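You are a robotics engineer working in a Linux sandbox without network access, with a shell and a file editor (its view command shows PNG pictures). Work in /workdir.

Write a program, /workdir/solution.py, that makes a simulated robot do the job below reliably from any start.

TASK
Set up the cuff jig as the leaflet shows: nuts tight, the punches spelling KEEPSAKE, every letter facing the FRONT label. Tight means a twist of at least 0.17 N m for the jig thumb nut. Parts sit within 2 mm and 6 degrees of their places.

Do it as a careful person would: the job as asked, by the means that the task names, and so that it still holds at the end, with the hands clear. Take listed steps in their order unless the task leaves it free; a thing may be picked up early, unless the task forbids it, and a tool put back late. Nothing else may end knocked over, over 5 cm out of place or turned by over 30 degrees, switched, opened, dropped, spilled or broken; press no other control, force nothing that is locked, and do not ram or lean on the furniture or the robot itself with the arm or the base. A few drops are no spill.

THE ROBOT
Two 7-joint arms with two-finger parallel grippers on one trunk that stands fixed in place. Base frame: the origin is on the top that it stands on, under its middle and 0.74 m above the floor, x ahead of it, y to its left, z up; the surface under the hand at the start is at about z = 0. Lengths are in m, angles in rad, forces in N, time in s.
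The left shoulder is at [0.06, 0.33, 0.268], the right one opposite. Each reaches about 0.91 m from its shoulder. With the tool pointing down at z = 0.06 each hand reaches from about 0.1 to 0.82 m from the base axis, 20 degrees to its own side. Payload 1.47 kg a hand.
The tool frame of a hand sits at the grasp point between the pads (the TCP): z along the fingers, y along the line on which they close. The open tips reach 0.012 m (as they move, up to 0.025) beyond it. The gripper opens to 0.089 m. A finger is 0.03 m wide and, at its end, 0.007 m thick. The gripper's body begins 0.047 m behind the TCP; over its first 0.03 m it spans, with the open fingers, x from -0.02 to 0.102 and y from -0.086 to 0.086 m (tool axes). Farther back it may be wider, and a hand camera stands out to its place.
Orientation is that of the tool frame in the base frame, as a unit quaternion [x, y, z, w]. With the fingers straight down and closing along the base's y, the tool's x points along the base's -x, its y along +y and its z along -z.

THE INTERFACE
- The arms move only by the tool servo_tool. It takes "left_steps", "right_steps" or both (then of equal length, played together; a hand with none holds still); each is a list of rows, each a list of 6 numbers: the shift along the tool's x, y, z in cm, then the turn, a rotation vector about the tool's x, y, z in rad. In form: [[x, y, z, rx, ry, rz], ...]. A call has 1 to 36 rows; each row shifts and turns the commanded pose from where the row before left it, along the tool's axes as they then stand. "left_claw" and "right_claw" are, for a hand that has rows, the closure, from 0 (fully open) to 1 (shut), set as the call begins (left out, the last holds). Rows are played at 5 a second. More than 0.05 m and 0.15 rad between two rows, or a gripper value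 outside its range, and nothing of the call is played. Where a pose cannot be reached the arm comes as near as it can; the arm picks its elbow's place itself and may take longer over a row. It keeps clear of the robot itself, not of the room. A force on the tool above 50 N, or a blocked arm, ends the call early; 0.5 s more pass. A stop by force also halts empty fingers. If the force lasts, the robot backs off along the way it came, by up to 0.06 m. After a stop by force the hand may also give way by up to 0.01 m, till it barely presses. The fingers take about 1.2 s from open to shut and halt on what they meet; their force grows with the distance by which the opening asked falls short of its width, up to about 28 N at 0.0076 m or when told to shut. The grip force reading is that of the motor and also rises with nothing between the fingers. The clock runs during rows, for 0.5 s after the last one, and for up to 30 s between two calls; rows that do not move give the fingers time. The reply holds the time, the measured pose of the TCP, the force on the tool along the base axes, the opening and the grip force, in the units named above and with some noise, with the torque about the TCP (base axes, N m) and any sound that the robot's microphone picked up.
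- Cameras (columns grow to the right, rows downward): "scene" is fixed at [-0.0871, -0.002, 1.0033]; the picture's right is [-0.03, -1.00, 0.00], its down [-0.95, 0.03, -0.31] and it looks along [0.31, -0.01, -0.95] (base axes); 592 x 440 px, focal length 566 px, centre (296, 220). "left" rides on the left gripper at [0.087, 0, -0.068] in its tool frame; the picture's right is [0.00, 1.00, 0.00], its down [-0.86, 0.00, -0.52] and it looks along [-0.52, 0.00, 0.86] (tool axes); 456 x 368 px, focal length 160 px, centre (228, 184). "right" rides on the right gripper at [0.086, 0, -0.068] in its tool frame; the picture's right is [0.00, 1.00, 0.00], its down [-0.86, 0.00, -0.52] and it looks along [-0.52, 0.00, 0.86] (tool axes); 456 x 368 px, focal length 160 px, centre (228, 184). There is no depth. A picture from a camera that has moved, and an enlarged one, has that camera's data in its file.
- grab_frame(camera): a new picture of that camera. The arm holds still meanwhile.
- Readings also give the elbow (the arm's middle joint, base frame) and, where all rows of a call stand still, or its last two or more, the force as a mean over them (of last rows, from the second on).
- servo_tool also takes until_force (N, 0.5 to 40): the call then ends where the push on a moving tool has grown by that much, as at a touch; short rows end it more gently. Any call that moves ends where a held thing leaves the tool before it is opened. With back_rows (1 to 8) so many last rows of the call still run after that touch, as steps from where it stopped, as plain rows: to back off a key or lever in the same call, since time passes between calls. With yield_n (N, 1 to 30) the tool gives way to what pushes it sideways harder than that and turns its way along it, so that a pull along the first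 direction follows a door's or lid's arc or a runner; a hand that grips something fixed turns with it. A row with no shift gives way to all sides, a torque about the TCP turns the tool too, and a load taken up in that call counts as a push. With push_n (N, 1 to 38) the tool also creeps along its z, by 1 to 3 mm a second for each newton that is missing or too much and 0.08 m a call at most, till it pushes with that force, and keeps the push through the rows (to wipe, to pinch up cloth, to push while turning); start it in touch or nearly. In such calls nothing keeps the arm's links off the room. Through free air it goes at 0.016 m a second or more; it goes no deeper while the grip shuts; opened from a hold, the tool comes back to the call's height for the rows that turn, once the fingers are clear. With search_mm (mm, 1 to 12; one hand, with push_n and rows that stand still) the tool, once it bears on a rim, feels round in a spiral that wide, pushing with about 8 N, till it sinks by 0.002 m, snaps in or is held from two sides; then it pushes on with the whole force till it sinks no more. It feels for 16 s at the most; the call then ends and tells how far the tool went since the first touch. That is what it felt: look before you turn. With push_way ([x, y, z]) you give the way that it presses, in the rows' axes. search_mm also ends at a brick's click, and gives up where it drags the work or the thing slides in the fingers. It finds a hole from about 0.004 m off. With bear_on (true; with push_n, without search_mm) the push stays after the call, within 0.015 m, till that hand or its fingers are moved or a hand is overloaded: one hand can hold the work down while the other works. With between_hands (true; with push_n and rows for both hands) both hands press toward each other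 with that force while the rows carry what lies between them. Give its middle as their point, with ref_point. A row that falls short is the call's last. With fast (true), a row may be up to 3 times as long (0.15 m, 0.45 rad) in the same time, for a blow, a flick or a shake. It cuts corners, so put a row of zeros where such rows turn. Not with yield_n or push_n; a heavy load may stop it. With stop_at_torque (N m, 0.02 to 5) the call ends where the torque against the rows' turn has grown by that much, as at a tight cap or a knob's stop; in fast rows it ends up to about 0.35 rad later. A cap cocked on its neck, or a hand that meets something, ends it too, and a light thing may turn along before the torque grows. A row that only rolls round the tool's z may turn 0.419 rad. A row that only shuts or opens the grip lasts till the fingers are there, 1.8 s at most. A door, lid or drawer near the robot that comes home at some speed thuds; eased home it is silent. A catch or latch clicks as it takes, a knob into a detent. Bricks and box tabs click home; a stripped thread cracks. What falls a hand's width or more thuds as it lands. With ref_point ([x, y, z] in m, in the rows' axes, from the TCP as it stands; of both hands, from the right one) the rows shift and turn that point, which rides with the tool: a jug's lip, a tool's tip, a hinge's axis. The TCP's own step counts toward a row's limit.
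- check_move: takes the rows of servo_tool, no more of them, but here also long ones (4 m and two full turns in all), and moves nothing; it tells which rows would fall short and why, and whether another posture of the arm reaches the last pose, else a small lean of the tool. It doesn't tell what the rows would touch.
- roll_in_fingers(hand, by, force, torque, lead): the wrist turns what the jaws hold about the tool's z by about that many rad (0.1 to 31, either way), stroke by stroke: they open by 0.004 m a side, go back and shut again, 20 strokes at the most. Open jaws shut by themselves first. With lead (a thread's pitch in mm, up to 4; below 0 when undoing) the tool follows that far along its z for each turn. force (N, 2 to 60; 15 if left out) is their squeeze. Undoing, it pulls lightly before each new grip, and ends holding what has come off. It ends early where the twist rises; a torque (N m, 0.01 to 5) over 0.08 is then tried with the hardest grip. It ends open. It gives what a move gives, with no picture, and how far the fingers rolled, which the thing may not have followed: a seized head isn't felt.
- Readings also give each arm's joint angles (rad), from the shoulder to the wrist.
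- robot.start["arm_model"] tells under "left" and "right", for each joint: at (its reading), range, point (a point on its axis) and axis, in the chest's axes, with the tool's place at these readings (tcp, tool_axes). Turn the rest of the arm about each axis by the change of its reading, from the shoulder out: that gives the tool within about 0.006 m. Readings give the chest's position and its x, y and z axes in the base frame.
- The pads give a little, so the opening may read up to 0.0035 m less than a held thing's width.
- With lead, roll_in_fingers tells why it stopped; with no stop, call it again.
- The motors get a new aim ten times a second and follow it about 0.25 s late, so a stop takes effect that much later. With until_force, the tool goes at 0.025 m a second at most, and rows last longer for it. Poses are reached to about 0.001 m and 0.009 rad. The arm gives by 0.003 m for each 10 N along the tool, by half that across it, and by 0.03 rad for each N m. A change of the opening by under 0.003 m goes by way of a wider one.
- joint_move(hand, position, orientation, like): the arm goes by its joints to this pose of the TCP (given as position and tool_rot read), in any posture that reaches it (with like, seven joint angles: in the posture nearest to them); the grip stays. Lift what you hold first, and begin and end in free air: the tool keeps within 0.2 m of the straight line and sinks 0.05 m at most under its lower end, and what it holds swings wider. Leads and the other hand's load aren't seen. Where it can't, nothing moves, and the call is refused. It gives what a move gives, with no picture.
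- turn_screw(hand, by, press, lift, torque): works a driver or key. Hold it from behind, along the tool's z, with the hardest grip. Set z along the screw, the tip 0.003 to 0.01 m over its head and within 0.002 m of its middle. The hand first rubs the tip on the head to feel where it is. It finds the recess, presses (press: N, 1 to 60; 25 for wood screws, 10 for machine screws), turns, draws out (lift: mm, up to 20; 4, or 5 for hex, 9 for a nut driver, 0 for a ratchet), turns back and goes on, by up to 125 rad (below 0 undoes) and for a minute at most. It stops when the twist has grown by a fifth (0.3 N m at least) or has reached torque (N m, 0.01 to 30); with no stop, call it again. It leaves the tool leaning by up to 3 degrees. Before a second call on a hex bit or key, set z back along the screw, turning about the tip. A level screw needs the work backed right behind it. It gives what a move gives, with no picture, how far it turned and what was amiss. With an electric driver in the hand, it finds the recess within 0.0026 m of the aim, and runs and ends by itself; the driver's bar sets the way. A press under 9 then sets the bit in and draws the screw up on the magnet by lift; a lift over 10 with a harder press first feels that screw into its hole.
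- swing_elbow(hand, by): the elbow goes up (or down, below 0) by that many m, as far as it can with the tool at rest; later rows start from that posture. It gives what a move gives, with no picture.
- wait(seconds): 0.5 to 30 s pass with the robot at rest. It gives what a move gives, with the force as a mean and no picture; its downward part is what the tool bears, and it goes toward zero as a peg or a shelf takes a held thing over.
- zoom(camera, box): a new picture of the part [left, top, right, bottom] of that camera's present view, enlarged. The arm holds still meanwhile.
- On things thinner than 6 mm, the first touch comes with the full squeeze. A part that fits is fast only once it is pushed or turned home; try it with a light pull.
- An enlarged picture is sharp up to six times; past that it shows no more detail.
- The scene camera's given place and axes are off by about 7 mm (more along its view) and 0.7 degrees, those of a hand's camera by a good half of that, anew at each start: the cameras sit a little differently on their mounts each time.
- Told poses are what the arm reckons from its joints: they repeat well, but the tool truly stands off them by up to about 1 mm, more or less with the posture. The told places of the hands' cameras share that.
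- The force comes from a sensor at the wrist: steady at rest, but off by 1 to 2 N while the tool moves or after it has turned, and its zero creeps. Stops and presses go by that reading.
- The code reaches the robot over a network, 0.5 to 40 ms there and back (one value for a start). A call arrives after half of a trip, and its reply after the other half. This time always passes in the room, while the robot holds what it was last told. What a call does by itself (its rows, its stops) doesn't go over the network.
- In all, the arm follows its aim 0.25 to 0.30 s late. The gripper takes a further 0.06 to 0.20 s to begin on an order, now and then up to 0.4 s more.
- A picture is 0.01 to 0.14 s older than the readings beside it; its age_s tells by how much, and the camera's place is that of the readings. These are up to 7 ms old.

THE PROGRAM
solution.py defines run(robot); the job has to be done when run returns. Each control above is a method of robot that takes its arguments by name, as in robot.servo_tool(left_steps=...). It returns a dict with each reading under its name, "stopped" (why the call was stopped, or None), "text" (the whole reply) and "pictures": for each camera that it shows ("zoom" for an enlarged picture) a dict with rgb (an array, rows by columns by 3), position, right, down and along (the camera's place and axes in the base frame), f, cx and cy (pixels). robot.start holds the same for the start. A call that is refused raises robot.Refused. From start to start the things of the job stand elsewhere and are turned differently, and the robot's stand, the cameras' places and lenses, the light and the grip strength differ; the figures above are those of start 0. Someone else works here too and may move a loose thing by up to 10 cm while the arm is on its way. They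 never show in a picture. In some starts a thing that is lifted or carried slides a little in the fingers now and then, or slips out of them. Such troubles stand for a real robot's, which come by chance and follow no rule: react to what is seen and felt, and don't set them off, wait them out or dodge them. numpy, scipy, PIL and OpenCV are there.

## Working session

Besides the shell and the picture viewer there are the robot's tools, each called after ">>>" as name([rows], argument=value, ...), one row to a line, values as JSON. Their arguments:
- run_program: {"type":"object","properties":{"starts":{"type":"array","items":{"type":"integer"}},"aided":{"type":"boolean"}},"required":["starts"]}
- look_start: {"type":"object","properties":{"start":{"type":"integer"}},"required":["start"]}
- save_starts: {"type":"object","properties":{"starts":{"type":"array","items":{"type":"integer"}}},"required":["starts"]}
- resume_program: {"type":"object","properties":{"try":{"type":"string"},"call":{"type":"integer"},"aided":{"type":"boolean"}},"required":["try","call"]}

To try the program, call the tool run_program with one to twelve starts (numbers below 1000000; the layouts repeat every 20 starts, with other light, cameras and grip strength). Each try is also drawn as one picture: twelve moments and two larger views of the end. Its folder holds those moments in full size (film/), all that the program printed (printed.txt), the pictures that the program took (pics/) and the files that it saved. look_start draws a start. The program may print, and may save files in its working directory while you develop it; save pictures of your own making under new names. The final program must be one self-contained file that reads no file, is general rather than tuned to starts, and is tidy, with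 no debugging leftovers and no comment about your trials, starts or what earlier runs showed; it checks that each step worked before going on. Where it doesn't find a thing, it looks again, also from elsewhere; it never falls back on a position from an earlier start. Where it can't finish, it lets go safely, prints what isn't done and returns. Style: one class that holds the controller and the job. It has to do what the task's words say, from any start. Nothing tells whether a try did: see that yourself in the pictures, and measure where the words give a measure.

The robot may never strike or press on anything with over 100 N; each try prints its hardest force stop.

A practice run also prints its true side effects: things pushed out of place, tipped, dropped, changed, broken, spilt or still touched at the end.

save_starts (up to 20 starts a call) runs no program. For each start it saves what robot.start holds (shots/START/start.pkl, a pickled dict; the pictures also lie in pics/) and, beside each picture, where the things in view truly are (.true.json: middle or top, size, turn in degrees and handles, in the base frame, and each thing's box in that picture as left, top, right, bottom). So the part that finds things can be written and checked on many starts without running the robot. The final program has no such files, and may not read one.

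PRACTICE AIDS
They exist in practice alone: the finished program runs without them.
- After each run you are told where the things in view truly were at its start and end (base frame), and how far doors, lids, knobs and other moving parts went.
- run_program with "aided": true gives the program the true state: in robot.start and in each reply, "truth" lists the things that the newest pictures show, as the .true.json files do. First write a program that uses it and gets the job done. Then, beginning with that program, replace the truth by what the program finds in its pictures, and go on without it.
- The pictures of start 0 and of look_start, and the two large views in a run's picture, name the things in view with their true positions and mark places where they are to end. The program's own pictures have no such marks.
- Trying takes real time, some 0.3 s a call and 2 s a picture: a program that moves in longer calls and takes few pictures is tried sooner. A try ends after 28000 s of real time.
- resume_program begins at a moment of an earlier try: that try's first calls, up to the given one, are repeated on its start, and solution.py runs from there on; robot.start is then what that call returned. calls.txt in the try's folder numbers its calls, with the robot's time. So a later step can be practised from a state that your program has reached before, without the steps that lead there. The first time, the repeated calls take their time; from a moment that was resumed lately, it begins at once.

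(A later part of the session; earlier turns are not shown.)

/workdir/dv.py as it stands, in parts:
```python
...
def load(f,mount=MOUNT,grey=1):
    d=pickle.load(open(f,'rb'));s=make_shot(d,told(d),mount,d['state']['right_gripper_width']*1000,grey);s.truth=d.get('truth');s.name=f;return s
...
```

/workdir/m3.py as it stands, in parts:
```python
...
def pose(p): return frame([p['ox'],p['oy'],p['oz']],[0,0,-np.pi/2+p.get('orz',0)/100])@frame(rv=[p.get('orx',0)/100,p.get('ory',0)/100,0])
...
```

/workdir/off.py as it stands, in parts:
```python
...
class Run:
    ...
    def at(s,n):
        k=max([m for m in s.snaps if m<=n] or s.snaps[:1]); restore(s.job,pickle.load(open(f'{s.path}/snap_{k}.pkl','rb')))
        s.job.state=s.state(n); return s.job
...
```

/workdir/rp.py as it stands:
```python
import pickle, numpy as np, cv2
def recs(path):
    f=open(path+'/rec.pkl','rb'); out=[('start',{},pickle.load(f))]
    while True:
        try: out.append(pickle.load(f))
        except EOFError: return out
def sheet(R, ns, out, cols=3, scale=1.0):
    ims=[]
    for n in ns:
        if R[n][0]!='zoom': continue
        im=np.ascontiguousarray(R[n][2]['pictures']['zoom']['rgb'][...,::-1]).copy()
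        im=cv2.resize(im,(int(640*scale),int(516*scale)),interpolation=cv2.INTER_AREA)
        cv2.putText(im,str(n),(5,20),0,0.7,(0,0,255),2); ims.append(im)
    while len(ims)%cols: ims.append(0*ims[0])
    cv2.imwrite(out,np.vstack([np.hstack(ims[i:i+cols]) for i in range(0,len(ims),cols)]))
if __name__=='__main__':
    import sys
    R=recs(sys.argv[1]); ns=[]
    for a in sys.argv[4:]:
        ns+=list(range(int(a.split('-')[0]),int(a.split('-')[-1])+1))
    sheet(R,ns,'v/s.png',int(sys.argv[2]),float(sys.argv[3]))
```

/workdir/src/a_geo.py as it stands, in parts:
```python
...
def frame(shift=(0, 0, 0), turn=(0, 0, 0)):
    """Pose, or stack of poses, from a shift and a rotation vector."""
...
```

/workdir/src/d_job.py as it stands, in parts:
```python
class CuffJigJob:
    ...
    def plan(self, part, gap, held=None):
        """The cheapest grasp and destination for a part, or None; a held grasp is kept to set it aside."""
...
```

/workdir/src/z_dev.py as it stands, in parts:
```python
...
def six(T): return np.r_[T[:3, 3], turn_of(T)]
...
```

```bash
cd /workdir && sed -n 420,814p src/d_job.py
```

```text
                takers = [punch for punch in self.punches if punch.letter == letter and punch.pose is None]
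                if quality > 0.45 and takers:
                    takers[0].pose = pose
                else:
                    unread.append(stand)
            if not unread:
                return
            stands = unread

    def survey(self):
        """With the jig found, balance the colours on the grey mat round it, and find everything else."""
        self.floor = self.jig.pose[2, 3]
        ring = placed(self.jig.pose, loop(square(0, 125, 50, 0))[:, :3])
        shot = self.photograph(ring)
        mat = np.median(shot.rgb[cell(shot, project(shot, ring[in_sight(shot, ring, self.scene())]))], 0)
        self.grey = mat / mat.mean()
        self.find_front()
        shots = next(self.overviews())
        self.map_table(shots)
        self.locate(self.rack, shots)
        self.read_rack()
        for part in (self.bar, *self.nuts, self.blank):
            self.locate(part, shots)

    # ------------------------------------------------------------ planning

    def destinations(self, part):
        """(base, poses in its frame) that a part may be taken to: its seat, else places to regrasp it."""
        yield part.base, part.seat @ part.shape.alike
        heights = self.relief(3, part)
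        if part.shape is PUNCH:
            mouths = (self.rack.pose @ RACK_STANDS)[:, :3, 3]
            empty = RACK_STANDS[heights[map_cell(mouths)] < self.floor + 26]
            yield self.rack, (empty[:, None] @ yawed([0, 90, 180, 270])).reshape(-1, 4, 4)
        room = self.free_mat(heights)
        spots = frame(np.pad(np.argwhere(room[::8, ::8] > 25) * 8 + MAP_CORNER, ((0, 0), (0, 1))))
        spots = spots[distinct(spots, room[map_cell(spots[:, :3, 3])], 4, 70, 360)]
        for stances in part.shape.stances:
            foot = placed(stances[0], part.shape.points)[:, 2].min()
            poses = spots[:, None, None] @ yawed(np.arange(0, 360, 45))[:, None] @ raised(stances, self.floor - foot)
            poses = poses.reshape(-1, 4, 4)
            yield None, poses[room[map_cell(placed(poses, part.shape.points[::7]))].min(1) > 8]

    def free_mat(self, heights):
        """Map of how far the bare, empty mat reaches round each place."""
        return np.minimum(self.room, cv2.distanceTransform(np.uint8(heights < self.floor + 1.5), cv2.DIST_L2, 3))

    def grasp_judge(self, part, gap):
        """A function that prices the risk of a tool pose at the part: infinite if it is not possible."""
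        tight, easy, wide = (self.relief(margin, part) for margin in (int(gap > 3), 3, 7))

        def price(tool, width):
            fingers, body = hand_skin(width, gap)
            way = np.array([backed(tool, distance) for distance in (0, 12, 30)])
            if headroom(tight, way, fingers) < -1.6 or headroom(wide, way, body) < 3:
                return np.inf
            spare = min(self.posture(tool)[1], self.posture(raised(tool, 80))[1])
            if spare < 0.05:
                return np.inf
            failures = sum(np.all(np.less(apart(tool, pose), (12, 20))) for pose in self.blocked_poses)
            return (headroom(easy, way, fingers) < 0) + 8 * max(0, 0.2 - spare) + 4 * failures
        return price

    def plan(self, part, gap, held=None):
        """The cheapest grasp and destination for a part, or None; a held grasp is kept to set it aside."""
        shape, price = part.shape, self.grasp_judge(part, gap)
        corners = np.vstack([corners_of(box) for box in hand_boxes(70)[6:]] + [square(0, 16, 5, fingertip(70))])

        def leaning(tools):
            tilt = np.degrees(np.arccos(-tools[..., 2, 2].clip(-1, 1)))
            bottom = (tools[..., 2, :3] @ corners.T).min(-1) + tools[..., 2, 3]
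            return np.where((tilt < 92) & (bottom > 0) & (abs(tools[..., 2, 1]) < 0.72), (tilt / 25) ** 2, np.inf)

        grasps, widths = (held.grasp[None], [held.width]) if held else (shape.grasps, shape.widths)
        first_cost = np.zeros(1) if held else shape.costs + leaning(part.pose @ grasps)
        pick_price = cache(lambda index: 0 if held else price(part.pose @ grasps[index], widths[index]))
        usable = np.flatnonzero(np.isfinite(first_cost))
        for base, places in islice(self.destinations(part), bool(held), None):
            goals = base.pose @ places if base else places
            costs = first_cost[usable] + leaning(goals[:, None] @ grasps[usable])
            best, least = None, 30.0
            for goal, index in zip(*np.unravel_index(np.argsort(costs, axis=None), costs.shape)):
                cost, index = costs[goal, index], usable[index]
                if cost >= least:
                    break
                cost += pick_price(index)
                if cost < least:
                    tool = goals[goal] @ grasps[index]
                    cost += price(tool, widths[index])
                if cost < least:
                    view = placed(raised(goals[goal], shape.entry + 4), corners_of(shape.bounds))
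                    cost += 3 * screened(view, (raised(tool, shape.entry) @ MOUNT)[:3, 3], self.scene(part)).mean()
                if cost < least:
                    best = Record(grasp=grasps[index], width=widths[index], gap=gap, base=base, place=places[goal])
                    least = cost
            if best:
                return best
        return None

    def plan_drag(self, part):
        """A tool pose with shut fingers on a lying part and a shift that draws it into the open, or None."""
        if part.pose[2, 3] > self.floor + 24:
            return None
        points, price = placed(part.pose, part.shape.points), self.grasp_judge(part, 0)
        maps = [self.relief(margin, part) for margin in (0, 8, 16, 24)]
        fingers = hand_skin(0, 0)[0]

        def crowding(shift):
            way = [(maps[0], points + share * shift) for share in (0.25, 0.5, 0.75, 1)]
            end = [(heights, points + shift) for heights in maps]
            return (10 * sum(np.mean(heights[map_cell(at)] > at[:, 2] + 3) for heights, at in way)
                    + sum(np.mean(abs(heights[map_cell(at)] - self.floor) > 3) for heights, at in end))

        own = np.zeros(MAP_SIZE, np.float32)
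        np.maximum.at(own, map_cell(points), points[:, 2])
        own = cv2.dilate(own, np.ones((3, 3)))
        spots = points[distinct(frame(points), -norm(points - part.pose[:3, 3], axis=1), 25, 8, 360)]
        for shift in sorted(circle(0, 35, 0)[::3, :3], key=crowding)[:6]:
            for spot, yaw in product(spots, range(0, 360, 15)):
                tool = downward(spot, self.bearing(spot) - 180 + yaw)
                tool = raised(tool, -headroom(own, tool, fingers))
                if price(tool, 0) < 4 and price(frame(shift) @ tool, 0) < 4:
                    return tool, shift
        return None

    # ------------------------------------------------------------ handling

    def holds(self, plan):
        return abs(self.opening - plan.width + 1) < 3.5

    def approach(self, tool, opening):
        """Bring the hand a little above a pose, with the fingers at an opening; True if it got there."""
        above = backed(tool, 32)
        if not self.travel(above):
            return False
        self.grip(opening)
        return self.servo([above], pace=20) and apart(self.tool, above)[0] < 4

    def let_go(self, plan):
        self.grip(plan.width + 2 * plan.gap)
        self.load = self.load[:0]
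        self.servo([backed(self.tool, 35)], pace=15)

    def drag(self, tool, shift):
        """Draw a part that can't be gripped where it lies into the open, under the finger tips."""
        self.blocked_poses.append(tool)
        if self.approach(tool, 0):
            if not self.servo([raised(tool, -5)], pace=4, until_force=4):
                self.servo([frame(shift) @ self.tool], pace=3, push_n=6)
            self.servo([raised(self.tool, 35)], pace=15)

    def pick(self, part, plan):
        """Grip a part, after a last look at it from close by; True if it is in the fingers."""
        tool = part.pose @ plan.grasp
        if not self.approach(tool, plan.width + 2 * plan.gap):
            self.blocked_poses.append(tool)
            return False
        pose = self.track(part, self.close_ups(part.shape, [part.pose]))
        if pose is None:
            return False
        part.pose, tool = pose, raised(pose @ plan.grasp, -1.5 * (part.shape is BLANK))
        self.settle(backed(tool, 24), plan.gap / 4)
        touched = not self.servo([tool], pace=4, until_force=4)
        if apart(self.tool, tool)[0] < 4.5:
            # A flat blank is only caught if the finger tips stay pressed on what it lies on.
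            press = {"push_n": 5} if part.shape is BLANK and (touched or pose[2, 3] < self.floor + 4) else {}
            if press:
                self.servo([self.tool] * 5, **press)
            plan.grasp = inv(pose) @ raised(tool, self.tool[2, 3] - tool[2, 3])
            self.servo([self.tool] * 4, 0, **press)
            if self.holds(plan):
                return True
        self.blocked_poses.append(tool)
        self.let_go(plan)
        return False

    def carry(self, part, plan):
        """Bring a held part over its destination."""
        self.load = placed(inv(plan.grasp), part.shape.points)
        if self.holds(plan):
            goal = (plan.base.pose @ plan.place if plan.base else plan.place) @ plan.grasp
            path = self.route(goal, 14)[::3]
            self.servo([*path, raised(goal, min(path[-1, 2, 3] - goal[2, 3], part.shape.entry + 14))], pace=20)

    def sight(self, part, plan):
        """The grasp as the part now sits in the fingers, and the pose of its destination if that is seen."""
        shape, place = part.shape, plan.base.pose @ plan.place if plan.base else plan.place
        shots = self.close_ups(shape, [self.tool @ inv(plan.grasp), raised(place, shape.entry / 2)])
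        tool = shots[0].tool
        pose = fit_held(part, tool @ inv(plan.grasp), shots, self.scene())
        if max(apart(pose, tool @ inv(plan.grasp))) > 2.5:
            plan.grasp = inv(pose) @ tool
        if plan.base:
            base = self.track(plan.base, shots, [(shape, pose)])
            place = None if base is None else base @ plan.place
        return inv(pose) @ tool, place

    def lower(self, goal, shape):
        """Feel the way down to a goal; returns how far above it the tool was stopped."""
        gap = self.tool[2, 3] - goal[2, 3]
        for _ in range(4):
            self.servo([raised(self.tool, -gap - 2)], pace=1 + shape.entry / 15, until_force=4)
            before, gap = gap, self.tool[2, 3] - goal[2, 3]
            if gap < shape.short or gap > min(shape.entry - 2, before - 2):
                break
        if (shape is NUT or shape is BAR) and shape.short <= gap < shape.entry + 2:
            self.servo([self.tool] * 2, push_n=6, search_mm=3, push_way=(-self.tool[2, :3]).tolist())
        return self.tool[2, 3] - goal[2, 3]

    def put(self, part, plan):
        """Take a held part to its destination and set it down; returns its pose if it went all the way."""
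        shape, base_checked = part.shape, False
        self.carry(part, plan)
        for _ in range(8):
            if not self.holds(plan):
                break
            grasp, place = self.sight(part, plan)
            if place is None and not base_checked:
                self.locate(plan.base.base or plan.base)
                self.carry(part, plan)
                base_checked = True
                continue
            place = plan.base.pose @ plan.place if place is None else place
            goal = place @ grasp
            if self.grasp_judge(part, 2)(goal, plan.width) == np.inf:
                break
            hover = raised(goal, shape.entry + 4 if plan.base else 6)
            far = apart(self.tool, hover)[0] > 3
            self.settle(hover, 1.0 if far or shape is PUNCH else 0.4)
            if not far and self.holds(plan):
                if self.lower(goal, shape) < shape.short:
                    return place
                self.servo([hover], pace=10)
        return None

    def lay_down(self):
        """Lower whatever is held onto the freest part of the mat."""
        room = self.free_mat(self.relief(3))
        goal = self.tool
        goal[:2, 3] = np.unravel_index(room.argmax(), room.shape) + MAP_CORNER
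        if room.any():
            self.servo(self.route(goal, 20)[::3], pace=20)
        self.servo([raised(self.tool, -self.tool[2, 3])], pace=4, until_force=4)

    def move(self, part, plan):
        """Take a part to its destination, or else set it aside; True if it was set down, not lost."""
        in_hole = part.shape is PUNCH and abs(part.pose[2, 2]) > 0.96
        lift = 28 * part.pose[:3, 2] * np.sign(part.pose[2, 2]) if in_hole else 8 * UP
        self.servo([frame(lift) @ self.tool], pace=10)
        part.pose = None
        place = self.put(part, plan)
        if place is None and self.holds(plan):
            aside = self.plan(part, plan.gap, plan)
            place, plan = aside and self.put(part, aside), aside or plan
        if place is None and self.holds(plan):
            self.lay_down()
        lost = self.tool @ inv(plan.grasp)
        part.pose = raised(lost, self.floor + 20 - lost[2, 3]) if place is None else place
        self.let_go(plan)
        return place is not None

    def seated(self, part):
        """Whether the part's last seen pose is its seat, where studs, stops or a slot leave it hardly any play."""
        off = inv(part.base.pose @ part.seat) @ part.pose
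        aside, height, turn = norm(off[:2, 3]), off[2, 3], apart(off, part.shape.alike)[1].min()
        if part.shape is NUT:
            return aside < 2.5 and -9 < height < 3 and off[2, 2] > 0.99
        if part.shape is PUNCH:
            return aside < 3 and -4 < height < 2.5 and turn < 15
        return aside < 2.2 and -4 < height + abs(off[2, 0]) * part.shape.bounds[0, 1] < 1.8 and turn < 6

    def fetch(self, part):
        """Move a part once, with the right arm if that can get at it; False if it was lost on the way."""
        for hand in ("right", "left"):
            self.use(hand)
            plan = self.plan(part, 4.5) or self.plan(part, 2)
            if plan:
                return not self.pick(part, plan) or self.move(part, plan)
            pull = self.plan_drag(part)
            if pull:
                self.drag(*pull)
                return True
        raise RuntimeError(f"the {part.name} lies where the hands can't get at it")

    def glimpsed(self, punch):
        """Whether a picture from where the hand is shows a punch and its letter at the expected pose."""
        shots = self.close_ups(PUNCH, [punch.pose])
        pose = self.track(punch, shots)
        return pose is not None and lettering(pose, shots, self.scene(punch))[punch.letter][1] > 0.7

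    def mount(self, part):
        """Make one move that brings a part towards its seat, and see what came of it."""
        if part.pose is None:
            self.locate(part)
        kept = self.fetch(part)
        if not (part.shape is PUNCH and self.seated(part) and self.glimpsed(part)):
            self.grip(89)
            if self.racked(part):
                self.locate(self.rack)
            self.locate(part)
            if not kept or apart(part.pose, part.base.pose @ part.seat)[0] < 8 and not self.seated(part):
                self.review()
        part.mounted = self.seated(part)

    def wrench(self, nut, jig):
        """Tool pose on the axis of a nut's stud, with the pads round the nut's rim."""
        stud = (jig @ nut.seat)[:3, 3]
        return downward([*stud[:2], nut.pose[2, 3] - 3 + fingertip(24)], self.bearing(stud) - 180)

    def screw(self, tool):
        """Roll the nut under the tool down its 1 mm thread until the twist is reached; True if it was."""
        self.settle(raised(tool, 14))
        self.servo([tool], pace=3, until_force=5)
        lowest = placed(self.bar.pose, BAR.points)[:, 2].max() + fingertip(24) + 3.5
        for _ in range(5):
            if apart(self.tool, tool)[0] > 4:
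                break
            self.state = self.robot.roll_in_fingers(hand=self.hand, by=31, lead=1.0, torque=TWIST)
            if "torque" in (self.state["stopped"] or ""):
                return True
            tool[:3, :3] = downward(UP, np.degrees(np.arctan2(-self.tool[0, 1], self.tool[1, 1])))[:3, :3]
            tool[2, 3] = max(tool[2, 3] - self.state["fingers rolled"] / (2 * np.pi), lowest)
            self.settle(tool, 1.2)
        return False

    def tighten(self, nut):
        """Run a nut down and tighten it, with an arm that has room to turn there."""
        self.use("right" if norm((nut.pose[:3, 3] - self.shoulders["right"])[:2]) > 222 else "left")
        if self.approach(self.wrench(nut, self.jig.pose), 36):
            jig = self.track(self.jig, [self.photograph(nut.pose[None, :3, 3], 50)])
            if jig is not None:
                nut.tight = self.screw(self.wrench(nut, jig))
                self.grip(36)
                self.servo([raised(self.tool, 35)], pace=15)
        self.grip(89)
        nut.mounted = False
        self.review()
        nut.pose = raised(self.jig.pose @ nut.seat, -6 * nut.tight)
        self.locate(nut)
        nut.mounted = self.seated(nut)
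        nut.tight = nut.tight and nut.mounted and nut.pose[2, 3] < self.bar.pose[2, 3] + 18.5

    def loose_parts(self):
        """The mounted parts that could still leave their seats."""
        covers = {self.blank.name: [self.bar], self.bar.name: self.nuts}
        return [part for part in self.assembly(self.jig)[1:]
                if not part.tight and not any(cover.mounted for cover in covers.get(part.name, ()))]

    def review(self):
        """Look at the jig again, and at whether the parts on it are still in their seats."""
        self.grip(89)
        self.locate(self.jig)
        parts, poses = self.loose_parts(), [self.jig.pose, raised(self.jig.pose, 35)]
        shots = [shot for _ in self.views(poses[1][:3, 3]) for shot in self.close_ups(JIG, poses)] if parts else []
        for part in parts:
            pose = self.recognise(part, [part.pose], shots)
            part.pose = part.pose if pose is None else pose
            if pose is None or not self.seated(part):
                self.locate(part)
            part.mounted = self.seated(part)

    # ------------------------------------------------------------ the job

    def open_steps(self):
        """(action, part) for all that is still to do, in the leaflet's order."""
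        return ([(self.mount, part) for part in (self.blank, self.bar, *self.nuts) if not part.mounted]
                + [(self.tighten, nut) for nut in self.nuts if not nut.tight]
                + [(self.mount, punch) for punch in self.punches if not punch.mounted])

    def run(self):
        try:
            self.use("right")
            self.survey()
            self.work()
        except (RuntimeError, self.robot.Refused) as trouble:
            print(f"Stopped: {trouble}. Not done:",
                  ", ".join(f"{action.__name__} {part.name}" for action, part in self.open_steps()))
            if len(self.load):
                self.lay_down()
                self.grip(self.opening + 10)
        self.withdraw()

    def work(self):
        while self.open_steps():
            action, part = self.open_steps()[0]
            part.tries += 1
            if part.tries > 14:
                raise RuntimeError(f"too many tries with the {part.name}")
            action(part)
            if not self.open_steps():
                self.review()


def run(robot):
    CuffJigJob(robot).run()
```

```bash
cd /workdir && cat src/z_dev.py mkres.py sm.sh lg.sh off.py; ls runs | tail -30; df -h . | tail -1
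```

```text
# ================= development harness =================
import pickle, time, traceback, zlib
np.set_printoptions(precision=1, suppress=True, linewidth=200)
LOG = None
def six(T): return np.r_[T[:3, 3], turn_of(T)]
def ypr(T):
    return np.r_[T[:3, 3], Rotation.from_matrix((T @ frame(turn=[0, 180, 0]))[:3, :3]).as_euler('ZYX', degrees=True)]
def log(*a):
    print(*a, file=LOG, flush=True)
class Recorder:
    def __init__(s, robot):
        s.r, s.start, s.Refused, s.n, s.truth = robot, robot.start, robot.Refused, 0, []
        s.f = open('rec.pkl', 'wb'); pickle.dump(robot.start, s.f)
    def __getattr__(s, name):
        def call(**kw):
            s.n += 1
            try: out = getattr(s.r, name)(**kw)
            except s.Refused as e:
                pickle.dump((name, kw, str(e)), s.f); log('   ', s.n, name, 'REFUSED', e, np.round(kw.get('position', 0), 3).tolist()); raise
            pickle.dump((name, kw, out), s.f); s.f.flush()
            if name != 'zoom':
                h = kw.get('hand') or [k for k in kw if k.endswith('_steps')][0][:-6]
                T = frame(1000 * np.array(out[h + '_position']), Rotation.from_quat(out[h + '_tool_rot']).as_rotvec(degrees=True))
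                extra = {k: v for k, v in out.items() if k[:4] not in ('left', 'righ', 'ches', 'text', 'trut', 'pict', 'stop', 't')}
                log('     .', s.n, name[:5], h[0], 't', out['t'], ypr(T), 'w', round(1000 * out[h + '_gripper_width'], 1), 'F', out[h + '_force'], *(['T', out[h + '_torque'], 'q', out[h + '_joint angles']] if name[:4] == 'roll' or out['stopped'] else []), out['stopped'] or '', {k: v for k, v in extra.items() if k[:4] != 'head'} or '', 'SEARCH' if 'search_mm' in kw else '')
            else: s.truth = out.get('truth') or []; log('     .', s.n, 'zoom')
            return out
        return call
NAMES = dict(steel='cuff jig', copper='copper cuff blank', blue='blue guide bar', brass='jig thumb nut', dark='cuff punch', wood='')
def err(job, shape, pose):
    c = [t for t in job.robot.truth if t['name'] == NAMES[shape.colour]]
    if not c or pose is None: return ''
    t = min(c, key=lambda t: norm(np.array(t['centre']) * 1000 - pose[:3, 3]))
    return 'ERR %s tilt %s/%.1f' % (pose[:3, 3] - np.array(t['centre']) * 1000 + UP * 33.5 * (shape is JIG), t['tilt'], np.degrees(np.arccos(min(1, pose[2, 2]))))
_fit = fit
QS = []
def fit(*a, **k):
    out = _fit(*a, **k); QS.append(round(float(out[1]), 2)); return out
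_ce, _rp = chamfer_evidence, read_punch
def chamfer_evidence(*a):
    out = _ce(*a); QS.insert(0, ('chamfer', float(out))); return out
def read_punch(*a):
    out = _rp(*a); QS.insert(0, out[0]); return out
def show(v):
    if isinstance(v, np.ndarray): return six(v) if v.shape == (4, 4) else v if v.size < 8 else '..'
    if isinstance(v, Record): return v.name if hasattr(v, 'name') else ('grasp', six(v.grasp), v.base and v.base.name, six(v.place)) if hasattr(v, 'grasp') else '.'
    if isinstance(v, (list, tuple)): return '[%d]' % len(v)
    return v
def hook(name):
    f = getattr(CuffJigJob, name)
    def g(self, *a, **k):
        big = name in ('mount', 'tighten', 'survey', 'locate', 'review')
        if name in ('mount', 'tighten'): pickle.dump(snapshot(self), open('snap_%d.pkl' % self.robot.n, 'wb'))
        if big: log('>>', name, *[show(v) for v in a[:1]], 'call', self.robot.n)
        del QS[:]; t = time.process_time()
        old = a[1].grasp if name == 'sight' else None
        out = f(self, *a, **k)
        more = ''
        if name in ('recognise', 'track'): more = err(self, a[0].shape, out)
        if name == 'sight': more = 'slid %s %s' % (six(inv(old) @ a[1].grasp @ inv(old)) * 0 + np.r_[inv(out[0])[:3, 3] - inv(old)[:3, 3], turn_of(inv(out[0]) @ old)], err(self, a[0].shape, self.tool @ inv(out[0])))
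        if name == 'calibrate': more = '%s %s' % (self.mounts[self.hand][:3, 3] - MOUNT[:3, 3], err(self, JIG, self.jig.pose))
        if name == 'read_rack': more = [p.letter for p in self.punches if p.pose is not None]
        if name == 'seated': more = six(inv(a[0].base.pose @ a[0].seat) @ a[0].pose)
        if name == 'settle': more = np.r_[self.tool[:3, 3] - a[0][:3, 3], turn_of(self.tool @ inv(a[0]))]
        if not big: log('  ', name, *[show(v) for v in a[:1] if name != 'settle'], '->', show(out), QS[:14] or '', more, 'cpu %.1f' % (time.process_time() - t))
        del QS[:]
        return out
    g.__name__ = name
    setattr(CuffJigJob, name, g)
def snapshot(job):
    return dict(hand=job.hand, mounts=job.mounts, grey=job.grey, floor=job.floor, offsets=job.offsets,
                maps=zlib.compress(pickle.dumps((np.uint16(job.ground.round()), np.uint8(job.room > 0)))),
                things=[(t.pose, t.mounted, t.tight) for t in [job.jig, job.rack, *job.parts]])
def restore(job, s):
    job.hand, job.mounts, job.grey, job.floor, job.offsets = s['hand'], s['mounts'], s['grey'], s['floor'], s['offsets']
    g, r = pickle.loads(zlib.decompress(s['maps'])); job.ground = np.float32(g); job.room = cv2.distanceTransform(r, cv2.DIST_L2, 3)
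    for t, v in zip([job.jig, job.rack, *job.parts], s['things']): t.pose, t.mounted, t.tight = v
for _n in 'mount tighten survey locate review recognise track sight calibrate read_rack seated glimpsed settle plan pick carry put lower screw find_front drag plan_drag lay_down'.split():
    if hasattr(CuffJigJob, _n): hook(_n)
def scenario(job):
    job.run()
def run(robot):
    global LOG
    LOG = open('log.txt', 'w')
    for h in ('left', 'right'):
        if h not in robot.start.setdefault('pictures', {}): robot.start['pictures'][h] = robot.grab_frame(camera=h)['pictures'][h]
    job = CuffJigJob(Recorder(robot))
    try: scenario(job)
    except Exception: log(traceback.format_exc()); print(traceback.format_exc()[-600:])
    log('END', job.state['t'], [(p.name, p.mounted) for p in job.parts if not p.mounted], [n.tight for n in job.nuts])
import sys,base64,os
run,n,code=sys.argv[1:4]
b=base64.b64encode(open(f'runs/{run}/snap_{n}.pkl','rb').read())
open('src/s_res.py','w').write(f"import base64\ndef P(*v): return frame(v[:3], v[3:])\ndef scenario(job):\n    restore(job, pickle.loads(base64.b64decode({b!r})))\n"+''.join('    '+l+'\n' for l in code.split('\n')))
os.system('./build.sh dev src/s_res.py')
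#!/bin/sh
# sm.sh run... : one-line summary of steps and anomalies
for r in "$@"; do echo "== $r: $(grep -E '^>> (mount|tighten)' /workdir/runs/$r/log.txt | sed -E 's/>> mount //; s/>> tighten /T-/; s/ call /@/; s/punch /p/; s/ \(.\)//; s/ nut//; s/guide //' | tr '\n' ' ') $(grep '^END' /workdir/runs/$r/log.txt | cut -c1-60)"
grep -n -E '(pick|glimpsed|screw|seated) .*-> False|(put|recognise|track|plan|sight) .*-> None|drag|lay_down|REFUSED|Error' /workdir/runs/$r/log.txt | sed -E 's/ cpu [0-9.]+//; s/ +/ /g' | cut -c1-${W:-130} | head -${N:-12}; done
#!/bin/sh
# lg.sh run from-pattern [to-pattern] : condensed log
sed -n "/$2/,/${3:-^END}/p" /workdir/runs/$1/log.txt | grep -v -E "zoom$" | sed -E 's/ cpu [0-9.]+//; s/ +/ /g; s/array//g; s/\{.head pan, tilt.: \[[^]]*\]//; s/ T \[[^]]*\] q \[[^]]*\]//; s/stopped in row ([0-9]+) \(([a-z]+) hand\): the force on the tool changed.*/TOUCH \1/'
import pickle,glob,time,sys,os,zlib,re
exec(''.join(open('/workdir/src/'+f).read() for f in ('a_geo.py','b_vis.py','c_plan.py','d_job.py')))
exec(''.join(open('/workdir/dv.py').readlines()[2:]))
from rp import recs
_z=open('/workdir/src/z_dev.py').read()
exec(_z[_z.index('def snapshot'):_z.index('for _n in')])
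class Run:
        s.path=path; s.R=recs(path); s.job=CuffJigJob(Record(start=s.R[0][2]))
        s.snaps=sorted(int(re.findall(r'snap_(\d+)',f)[0]) for f in glob.glob(path+'/snap_*.pkl'))
        if s.snaps: s.at(s.snaps[-1])
    def at(s,n):
        k=max([m for m in s.snaps if m<=n] or s.snaps[:1]); restore(s.job,pickle.load(open(f'{s.path}/snap_{k}.pkl','rb')))
        s.job.state=s.state(n); return s.job
    def state(s,n):
        while s.R[n][0]=='zoom' or isinstance(s.R[n][2],str): n-=1
        return s.R[n][2]
    def shot(s,n):
        name,kw,out=s.R[n]; j=s.job; h=kw['camera']; p=out['pictures']['zoom']
        t=make_shot(p,frame(j.offsets[h])@j.tool_behind(p),j.mounts[h],1000*s.state(n)[h+'_gripper_width'],j.grey); t.truth=out.get('truth'); t.n=n; return t
    def shots(s,a,b): return [s.shot(n) for n in range(a,b+1) if s.R[n][0]=='zoom']
def P(*v): return frame(v[:3],v[3:])
013_start5
014_start10
014_start20
014_start21
014_start22
014_start25
014_start31
014_start32
014_start33
015_start22
016_start23
016_start24
016_start26
016_start27
016_start29
016_start34
016_start36
016_start38
017_start38
018_start38
019_start23
019_start30
019_start35
019_start37
019_start39
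019_start42
019_start43
019_start45
019_start48
019_start51
/dev/vda        252G  5.7G   76G   8% /
```

```bash
cd /workdir && cp -r src src_v3 && ./sm.sh 019_start23 019_start43 013_start3 && ./lg.sh 019_start23 '>> locate guide bar' '>> locate left nut' | cut -c1-220 | head -40
```

```text
== 019_start23: blank@74 bar@105  END 807.2 [('guide bar', False), ('left nut', False), ('righ
190: seated guide bar -> False [ 0.3 0.1 -0.1 -180. -0.2 -0.1]
200: recognise jig -> None 
213: recognise jig -> None 
221: recognise jig -> None 
229: recognise jig -> None 
241: recognise jig -> None 
248: recognise jig -> None 
255: recognise jig -> None 
267: recognise jig -> None 
274: recognise jig -> None 
281: recognise jig -> None 
293: recognise jig -> None 
== 019_start43: blank@80 blank@112 bar@142  END 887.1 [('guide bar', False), ('left nut', False), ('righ
90: recognise blank -> None 
119: put blank -> None 
120: plan blank -> None 
123: lay_down -> None 
146: seated blank -> False [175.6 115. -27. -0. -0. -0.2]
244: seated guide bar -> False [ -0.1 4.7 0. -179.9 4.6 0. ]
254: recognise jig -> None 
267: recognise jig -> None 
275: recognise jig -> None 
282: recognise jig -> None 
293: recognise jig -> None 
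302: recognise jig -> None 
== 013_start3: blank@71 bar@101 bar@159 bar@196 bar@232 bar@270 bar@308 left@351 right@401 T-left@427 T-right@464  END 893.3 [('punch 1 (K)', False), ('punch 2 (E)', False), (
212: seated guide bar -> False [ -0.5 0.4 0.2 180. 0.2 -0.2]
223: seated guide bar -> False [ -0.4 0.4 -0.3 -180. -0.1 0.2]
276: seated guide bar -> False [-212.9 149.2 61.5 -69.5 -69.1 -69.5]
328: seated guide bar -> False [193.8 107.6 61.7 69.3 -69.3 69.3]
382: seated guide bar -> False [-142.3 148.9 61.9 -100.5 -42.2 -100.5]
436: seated guide bar -> False [193.5 107.2 61.6 101.3 -41.2 101.3]
>> locate guide bar call 35
 . 36 servo r t 64.2 [229.3 95.5 249.2 8.1 -0.1 0.2] w 88.7 F [0.2, -0.1, -0.1] 
 . 37 joint r t 69.7 [ 439.3 -333.9 249.6 59.4 -0.1 0.1] w 88.7 F [0.0, -0.9, -0.2] 
 . 39 joint r t 72.8 [ 439.9 -334.2 248.2 179.7 0. 0.1] w 88.7 F [-0.1, -1.9, -0.2] 
 . 41 servo r t 73.7 [ 439.3 -334.1 251.6 179.5 0. 0.1] w 88.7 F [-0.1, -1.6, -0.4] 
 . 42 joint r t 76.8 [ 439.5 -334.5 252.5 -60.5 0. 0.3] w 88.7 F [-0.1, -0.7, -0.1] 
 recognise guide bar -> [ 439.2 -333.4 9. 4.3 -4.4 -88.8] [('chamfer', 0.0), 0.8, 0.39, 0.64] ERR [ 1.2 -0.4 -1. ] tilt 180/5.6
 . 44 servo r t 79.9 [ 439.5 -334.3 266. -60.7 -0. 0.2] w 88.7 F [-0.2, -0.7, 0.1] 
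 . 45 joint r t 85.5 [ 439.2 -333.2 266.1 59.4 15. -0.1] w 88.7 F [0.0, -0.8, -0.5] 
 . 47 joint r t 88.9 [ 438.9 -333.3 239.1 179.4 15.1 -0.1] w 88.7 F [0.2, -2.1, -0.5] 
 . 49 joint r t 92.4 [ 439.4 -333.2 210.9 -60.7 14.9 -0.1] w 88.7 F [0.2, -1.1, 0.0] 
 recognise guide bar -> [ 439.1 -333.4 9. 4.2 -4.3 -88.8] [('chamfer', 0.0), 0.86, 0.4, 0.49] ERR [ 1.1 -0.4 -1. ] tilt 180/5.4
>> locate left nut call 50
>> locate guide bar call 128
 . 129 joint r t 233.6 [ 199.6 -120.4 187.1 116.4 0. 0. ] w 88.7 F [-0.4, -0.3, 0.2] 
 . 131 joint r t 236.8 [ 199.4 -120.4 187. -123.7 0. -0. ] w 88.7 F [0.2, -0.3, 0.2] 
 . 133 joint r t 240.0 [ 199.4 -120.2 187.2 -3.7 0. 0.1] w 88.7 F [-0.1, 1.1, 0.6] 
 recognise guide bar -> [ 199.8 -120.4 52.1 -0. -0. -89.7] [('chamfer', 0.0), 0.85, 0.35] ERR [-0.2 -0.4 0.1] tilt 180/0.0
 . 135 joint r t 247.4 [ 199.8 -120.1 122.1 116.6 15. 0. ] w 88.7 F [0.1, -0.3, 0.1] 
 . 137 joint r t 253.6 [ 199.5 -120.5 122.1 -3.6 14.9 -0. ] w 88.7 F [0.1, 0.9, 0.8] 
 recognise guide bar -> [ 199.8 -120.4 52.2 127.5 -127. 0.1] [('chamfer', -90.5), 0.88, 0.36] ERR [-0.2 -0.4 0.2] tilt 180/179.9
 seated guide bar -> False [ 0.3 0.1 -0.1 -180. -0.2 -0.1]
>> review call 138
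 . 139 servo r t 254.7 [ 199.6 -120.4 122.1 -3.6 14.8 -0. ] w 88.7 F [0.2, 0.9, 0.9] 
>> locate jig call 139
 . 140 joint r t 260.6 [ 199.6 -120.4 143.1 116.4 0. 0.3] w 88.7 F [0.0, -0.5, 0.0] 
 . 142 joint r t 263.8 [ 199.4 -120.3 143. -123.7 -0.1 0.1] w 88.7 F [-0.1, -0.2, 0.5] 
 . 144 joint r t 266.9 [ 199.5 -119.9 142.7 -3.7 0. 0.2] w 88.7 F [0.0, 1.0, 0.7] 
 recognise jig -> None 
 . 146 joint r t 274.2 [ 199.8 -120.3 142.8 116.2 -0.1 -0.1] w 88.7 F [0.5, -0.3, 0.5] 
 . 148 joint r t 277.4 [ 199.6 -120.3 142.7 -123.5 -0. 0. ] w 88.7 F [0.2, -0.3, 0.2] 
 . 150 joint r t 280.6 [ 199.6 -120.2 142.8 -3.7 0. 0.1] w 88.7 F [-0.2, 1.2, 1.0] 
 . 152 joint r t 286.7 [ 183.2 -121.3 178. 119.5 -0.1 -0.1] w 88.7 F [0.4, -0.4, 0.3] 
 . 154 joint r t 289.9 [ 182.7 -121.2 177.6 -120.5 0. -0. ] w 88.7 F [0.0, -0.5, 0.6] 
 . 156 joint r t 293.0 [ 182.4 -121.4 177.9 -0.5 -0.1 0.1] w 88.7 F [0.3, 1.2, 0.7] 
 recognise jig -> None 
 . 158 joint r t 299.9 [ 160.5 -121.6 126.1 124.5 -0.1 0.1] w 88.7 F [-0.1, -0.5, 0.4] 
 . 160 joint r t 303.0 [ 160.3 -121.7 126.1 -115.5 0.1 -0.1] w 88.7 F [0.3, -0.4, 0.4] 
 . 162 servo r t 304.5 [ 159.8 -121.8 246.4 -115.7 0.1 -0.1] w 88.7 F [0.4, -0.8, 0.3] 
 . 163 joint r t 307.6 [ 159.9 -121.6 246.3 4.2 0.1 0.1] w 88.7 F [-0.1, 1.3, 0.6] 
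```

```bash
cd /workdir && ls runs/019_start23 | head -30; ls runs/019_start23/film | head -20; ls shots | head -30
```

```text
calls.txt
film
film.png
log.txt
pics
printed.txt
rec.pkl
snap_105.pkl
snap_74.pkl
solution.py
00_0s.png
01_27s.png
02_70s.png
03_99s.png
04_125s.png
05_168s.png
06_240s.png
07_308s.png
08_392s.png
09_499s.png
10_698s.png
11_807s.png
0
1
10
11
12
13
14
15
16
17
18
19
2
3
4
5
6
7
8
9
```

```bash
cd /workdir && ls shots/3 shots/3/pics && python3 - <<'E'
import json,glob
for f in glob.glob('shots/3/pics/*scene*.true.json'):
    d=json.load(open(f))
    for t in (d if isinstance(d,list) else d.get('things',d)):
        if 'punch' not in t['name']: print(t['name'],t.get('centre'),t.get('size'),t.get('turn'),t.get('tilt'))
E
./lg.sh 019_start23 '>> mount guide bar' '>> locate guide bar call 128' | cut -c1-220 | head -50; python3 rp.py runs/019_start23 3 1 38-50
```

```text
shots/3:
pics
start.pkl

shots/3/pics:
000_left.json
000_left.png
000_left.true.json
000_right.json
000_right.png
000_right.true.json
000_scene.json
000_scene.png
000_scene.true.json
copper cuff blank [0.335, -0.12, 0.021] [0.15, 0.016, 0.002] None 0
blue guide bar [0.438, -0.333, 0.01] [0.212, 0.026, 0.02] None 180
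jig thumb nut [0.232, -0.266, 0.015] [0.024, 0.023, 0.014] None 0
jig thumb nut [0.218, -0.345, 0.015] [0.024, 0.023, 0.014] None 0
cuff jig leaflet [0.546, -0.119, 0.133] [0.42, 0.193, 0.265] None 0
grey work board [0.275, -0.12, 0.015] [0.6, 0.29, 0.03] None 0
cuff jig [0.2, -0.12, 0.042] [0.216, 0.06, 0.067] None 0
>> mount guide bar call 105
 plan guide bar -> ('grasp', ([ 20. , -0. , 27.8, -180. , 0. , 0. ]), 'jig', ([ 0., 0., 44., 0., 0., 180.])) 
 . 106 joint r t 199.0 [ 433.8 -353.5 162. 90.9 0.1 -5.3] w 88.4 F [0.2, 0.1, 0.1] 
 . 107 servo r t 200.6 [ 433.7 -353.4 161.8 90.9 0.1 -5.3] w 35.3 F [0.5, 0.2, 0.0] 
 . 108 servo r t 202.1 [ 434. -353.5 68.4 91.5 0.1 -5.5] w 35.3 F [0.5, 0.2, 0.2] 
 track guide bar -> [ 439. -332.4 9.1 4.2 -4.3 -88.8] [0.88] ERR [ 1. 0.6 -0.9] tilt 180/5.4
 . 111 servo r t 203.0 [ 434.4 -352.5 60.8 90.9 0.1 -5.4] w 35.3 F [0.3, -0.2, -0.1] 
 settle -> None [-0.1 -0. 0. 0. -0. -0.2]
 . 112 servo r t 205.0 [ 437.4 -352.5 37. 91. 0. -5.5] w 35.3 F [0.1, 0.3, 0.3] 
 . 113 servo r t 206.8 [ 437.3 -352.5 37.1 91. 0.1 -5.4] w 26.5 F [-0.6, 0.5, 1.2] 
 pick guide bar -> True 
 . 114 servo r t 207.7 [ 436.8 -352.7 45.1 91. 0.2 -5.4] w 26.5 F [0.2, 0.1, -2.4] 
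 . 115 servo r t 215.5 [ 208.3 -104.5 131.4 -95.4 0.4 -0.3] w 26.5 F [0.1, 0.0, -2.4] 
 . 116 servo r t 216.5 [ 198.7 -101.4 126.1 -89.8 -0. 0.3] w 25.9 F [0.2, 0.1, -2.2] 
 carry guide bar -> None 
 track jig -> [ 199.9 -120.3 8.3 -0. -0. -89.9] [1.0] ERR [-0.1 -0.3 -0.2] tilt 0/0.0
 sight guide bar -> [2] slid [ 0. -0. 0.4 -0. 0.3 0. ] ERR [-0.1 -0.4 -0.3] tilt 178/0.4
 . 119 servo r t 218.6 [200. -99.9 117.8 -89.8 -0.3 -0.3] w 25.9 F [-0.2, 0.0, -2.4] 
 settle -> None [ 0.2 0.3 0.2 -0.1 0.3 0. ]
 track jig -> [ 199.6 -120.4 8.2 -0. -0. -89.9] [1.0] ERR [-0.4 -0.4 -0.3] tilt 0/0.0
 sight guide bar -> [2] slid [ 0.2 -0. 0.2 -0. 0.2 0. ] ERR [-0.1 0.1 -0.3] tilt 179/0.3
 . 122 servo r t 221.0 [ 198.6 -101. 117.2 -89.8 -0.3 0.3] w 25.9 F [0.0, 0.1, -2.4] 
 . 123 servo r t 221.8 [199.9 -99.9 117.5 -89.8 -0.2 -0.3] w 25.9 F [0.1, 0.1, -2.5] 
 . 124 servo r t 222.5 [ 199.7 -100.8 117.1 -89.8 -0.2 0.3] w 25.9 F [0.4, 0.7, -2.8] 
 settle -> None [ 0.1 -0.3 -0.2 0.1 -0.3 0.1]
 . 125 servo r t 225.9 [ 199.6 -100.6 80.5 -89.8 -0.2 0.3] w 25.9 F [-0.4, 0.1, -2.1] TOUCH 13
 lower [ 199.6 -100.5 80.3 127.1 127.2 -0.2] -> 0.17534017381169065 
 put guide bar -> [ 199.6 -120.4 52.2 -0. 0. 90.1] 
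 . 126 servo r t 227.1 [ 199.6 -100.6 80.5 -89.8 -0.2 0.3] w 34.4 F [0.0, -0.2, 0.2] 
 . 127 servo r t 228.3 [ 199.3 -101.2 115.2 -89.8 -0.1 0.2] w 34.4 F [0.0, 0.0, 0.1] 
 . 128 servo r t 229.8 [ 199.6 -101.1 115.7 -89.8 -0.1 0.2] w 88.7 F [0.0, 0.0, 0.0] 
>> locate guide bar call 128
```

View /workdir/v/s.png

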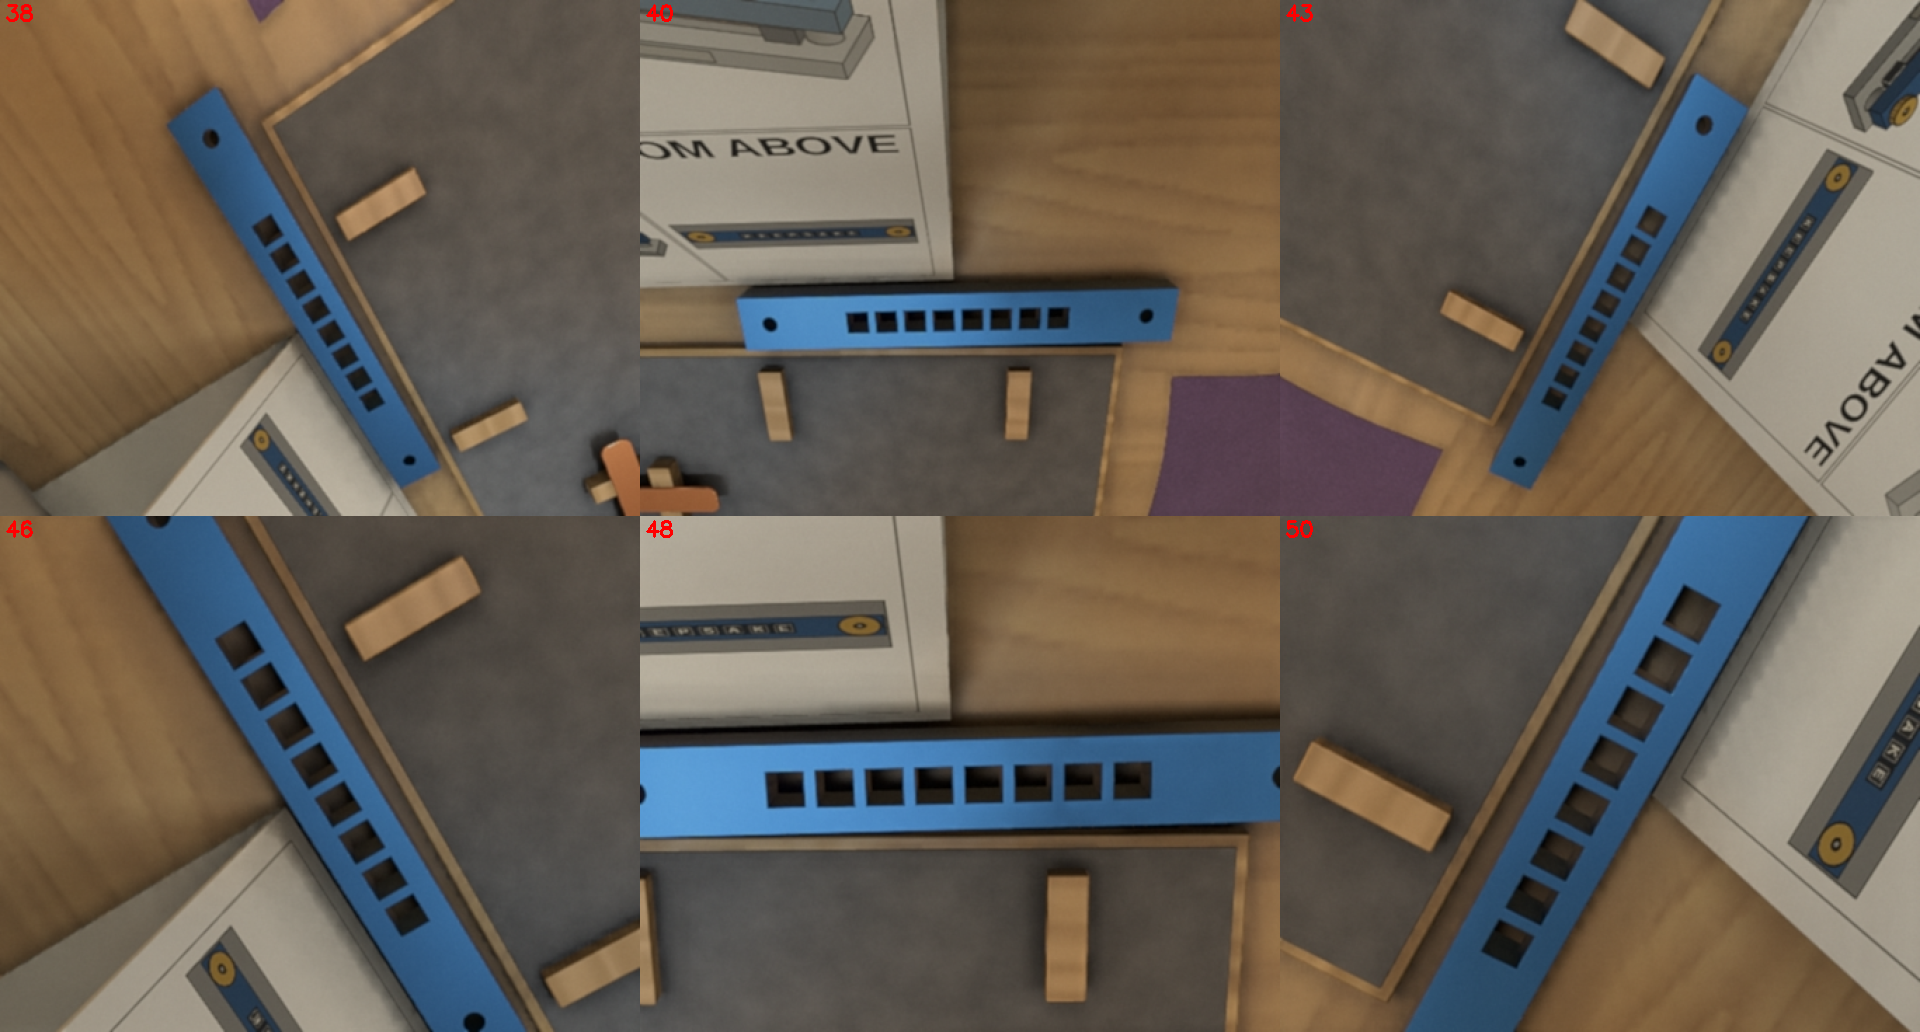

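```bash
cd /workdir && ./lg.sh 013_start3 '>> mount guide bar call 159' '>> mount left' | grep -E 'mount|plan|pick|put|seated|lower|sight' | cut -c1-200; cat > t4.py <<'E'
from off import *
r=Run('runs/019_start23'); job=r.at(105)
job.bar.pose=job.bar.pose@frame(turn=[180,0,0])
for k in range(6):
    t=time.time(); p=job.plan(job.bar,4.5) or job.plan(job.bar,2)
    goal=p.base.pose@p.place if p.base else p.place
    print(six(p.grasp),p.width,p.base and p.base.name,six(goal),'tilts',[round(np.degrees(np.arccos(-(x@p.grasp)[2,2]))) for x in (job.bar.pose,goal)],round(time.time()-t,1))
    if p.base: break
    job.bar.pose=goal
E
python3 t4.py
```

```text
>> mount guide bar call 159
 plan guide bar -> ('grasp', ([ -5.1, 0. , -19.1, 23.5, -0. , 178.5]), None, ([348. , 94. , 113.7, 0. , 90. , 0. ])) 
 pick guide bar -> True 
 sight guide bar -> [348. 94. 113.7 0. 90. 0. ] [0.92, 0.92, 0.86] slid [0.2 0. 0.3 0. 0.2 0.1] ERR [-0.1 0.1 -0.1] tilt 90/89.8
 sight guide bar -> [348. 94. 113.7 0. 90. 0. ] [0.76, 0.76] slid [-0. 0. 0. 0. 0. 0.] ERR [-0.7 -0.2 -0.1] tilt 90/89.9
 lower [328.7 94.1 118.8 142.9 0.1 109.3] -> 0.34184271367070096 
 put guide bar -> True 
 seated guide bar -> False [-212.9 149.2 61.5 -69.5 -69.1 -69.5]
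>> mount guide bar call 196
 plan guide bar -> ('grasp', ([ 79.9, 0. , 0. , -69.3, -69.3, 69.3]), None, ([ 308. , -314. , 113.7, 0. , -90. , 0. ])) 
 pick guide bar -> True 
 sight guide bar -> [ 308. -314. 113.7 0. -90. 0. ] [1.0, 1.0, 0.94, 0.94, 0.97] slid [ 0.4 -0.1 0.3 0. 0.5 -0.1] ERR [-0.1 -1.1 -0.4] tilt 90/89.9
 sight guide bar -> [ 308. -314. 113.7 0. -90. 0. ] [1.0, 1.0, 0.94, 1.0] slid [-0.1 -0.1 0.1 0. -0. -0. ] ERR [-0.1 -0.9 -0.7] tilt 90/90.1
 lower [ 308. -313.6 193.8 127.1 126.9 -0.5] -> -0.4592109241227149 
 put guide bar -> True 
 seated guide bar -> False [193.8 107.6 61.7 69.3 -69.3 69.3]
>> mount guide bar call 232
 plan guide bar -> ('grasp', ([ 79.9, -0. , 0. , 69.3, -69.3, -69.3]), None, ([348. , 22. , 113.7, 100.8, -41.8, 100.8])) 
 pick guide bar -> True 
 sight guide bar -> [348. 22. 113.7 100.8 -41.8 100.8] [0.78, 0.76, 0.72, 0.8, 0.6] slid [-0. 0.1 0. -0. 0.4 0.1] ERR [-1.2 -0.3 -0.6] tilt 90/90.1
 sight guide bar -> [348. 22. 113.7 100.8 -41.8 100.8] [0.91, 0.84, 0.81, 0.91] slid [-0.1 0.1 -0. -0. 0. 0.1] ERR [-0.5 -0.2 -0.3] tilt 90/90.0
 lower [348.5 22.5 193.5 166.1 69. -0.6] -> 0.19017501957969785 
 put guide bar -> True 
 seated guide bar -> False [-142.3 148.9 61.9 -100.5 -42.2 -100.5]
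>> mount guide bar call 270
 plan guide bar -> ('grasp', ([ 79.9, -0. , 0. , 69.3, -69.3, -69.3]), None, ([ 308. , -314. , 113.7, 35.2, -84.9, 35.2])) 
 pick guide bar -> True 
 sight guide bar -> [ 308. -314. 113.7 35.2 -84.9 35.2] [1.0, 0.94, 0.94, 0.94, 1.0] slid [-0.5 0. 0.1 -0. 0.2 0. ] ERR [ 0.2 0.1 -0.2] tilt 90/90.0
 sight guide bar -> [ 308. -314. 113.7 35.2 -84.9 35.2] [1.0, 0.94, 0.94, 1.0] slid [-0.3 0. 0.1 -0. 0. 0. ] ERR [-0.5 0.9 -0.5] tilt 90/90.0
 lower [ 308.8 -314.8 194.6 -166.2 68.7 0.3] -> 0.04749031360753975 
 put guide bar -> True 
 seated guide bar -> False [193.5 107.2 61.6 101.3 -41.2 101.3]
>> mount guide bar call 308
 plan guide bar -> ('grasp', ([ 27.2, -0. , 26.9, -178.5, 0. , 23.5]), 'jig', ([ 0., 0., 44., 0., 0., 180.])) 
 pick guide bar -> True 
 sight guide bar -> [ 199.9 -119.5 52.2 0. 0. 90. ] slid [ 0.4 -0.1 1.1 0. -0.4 0.1] ERR [-0.3 -0.6 -1. ] tilt 1/0.5
 sight guide bar -> [ 199.8 -119.3 52.2 0. -0. 89.9] slid [-0. -0. 0.1 0. -0. 0. ] ERR [-0.1 -0.7 -0.8] tilt 0/0.4
 lower [199.8 -92.8 80.5 119.4 119.6 -15.3] -> 31.384805880562467 
 sight guide bar -> [ 199.7 -119.3 52.2 0. -0. 89.9] slid [-0. -0. -0.1 -0. 0.1 -0. ] ERR [-0.4 -0.5 -0.1] tilt 0/0.2
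 lower [199.8 -92.7 80.4 119.4 119.5 -15.4] -> -0.7086943129831411 
 put guide bar -> True 
 seated guide bar -> True [-0.5 0.1 -1. 0. 0.1 -0. ]
 seated guide bar -> True [-0.5 0.1 -1. 0. 0.1 -0. ]
>> mount left nut call 351
[ 93.9    0.   -24.08   0.   -30.     0.  ] 26.0 None [348.    38.   114.24 -69.28 -69.28 -69.28] tilts [30, 60] 0.2
[  11.9    -0.     20.62 -173.87    0.     46.59] 26.0 None [ 284.   -226.     18.24    0.      0.     90.  ] tilts [60, 30] 3.9
[   5.13   -0.     19.13 -178.46    0.     23.49] 26.0 jig [ 199.73 -120.13   52.24    0.     -0.     90.12] tilts [15, 15] 0.1
```

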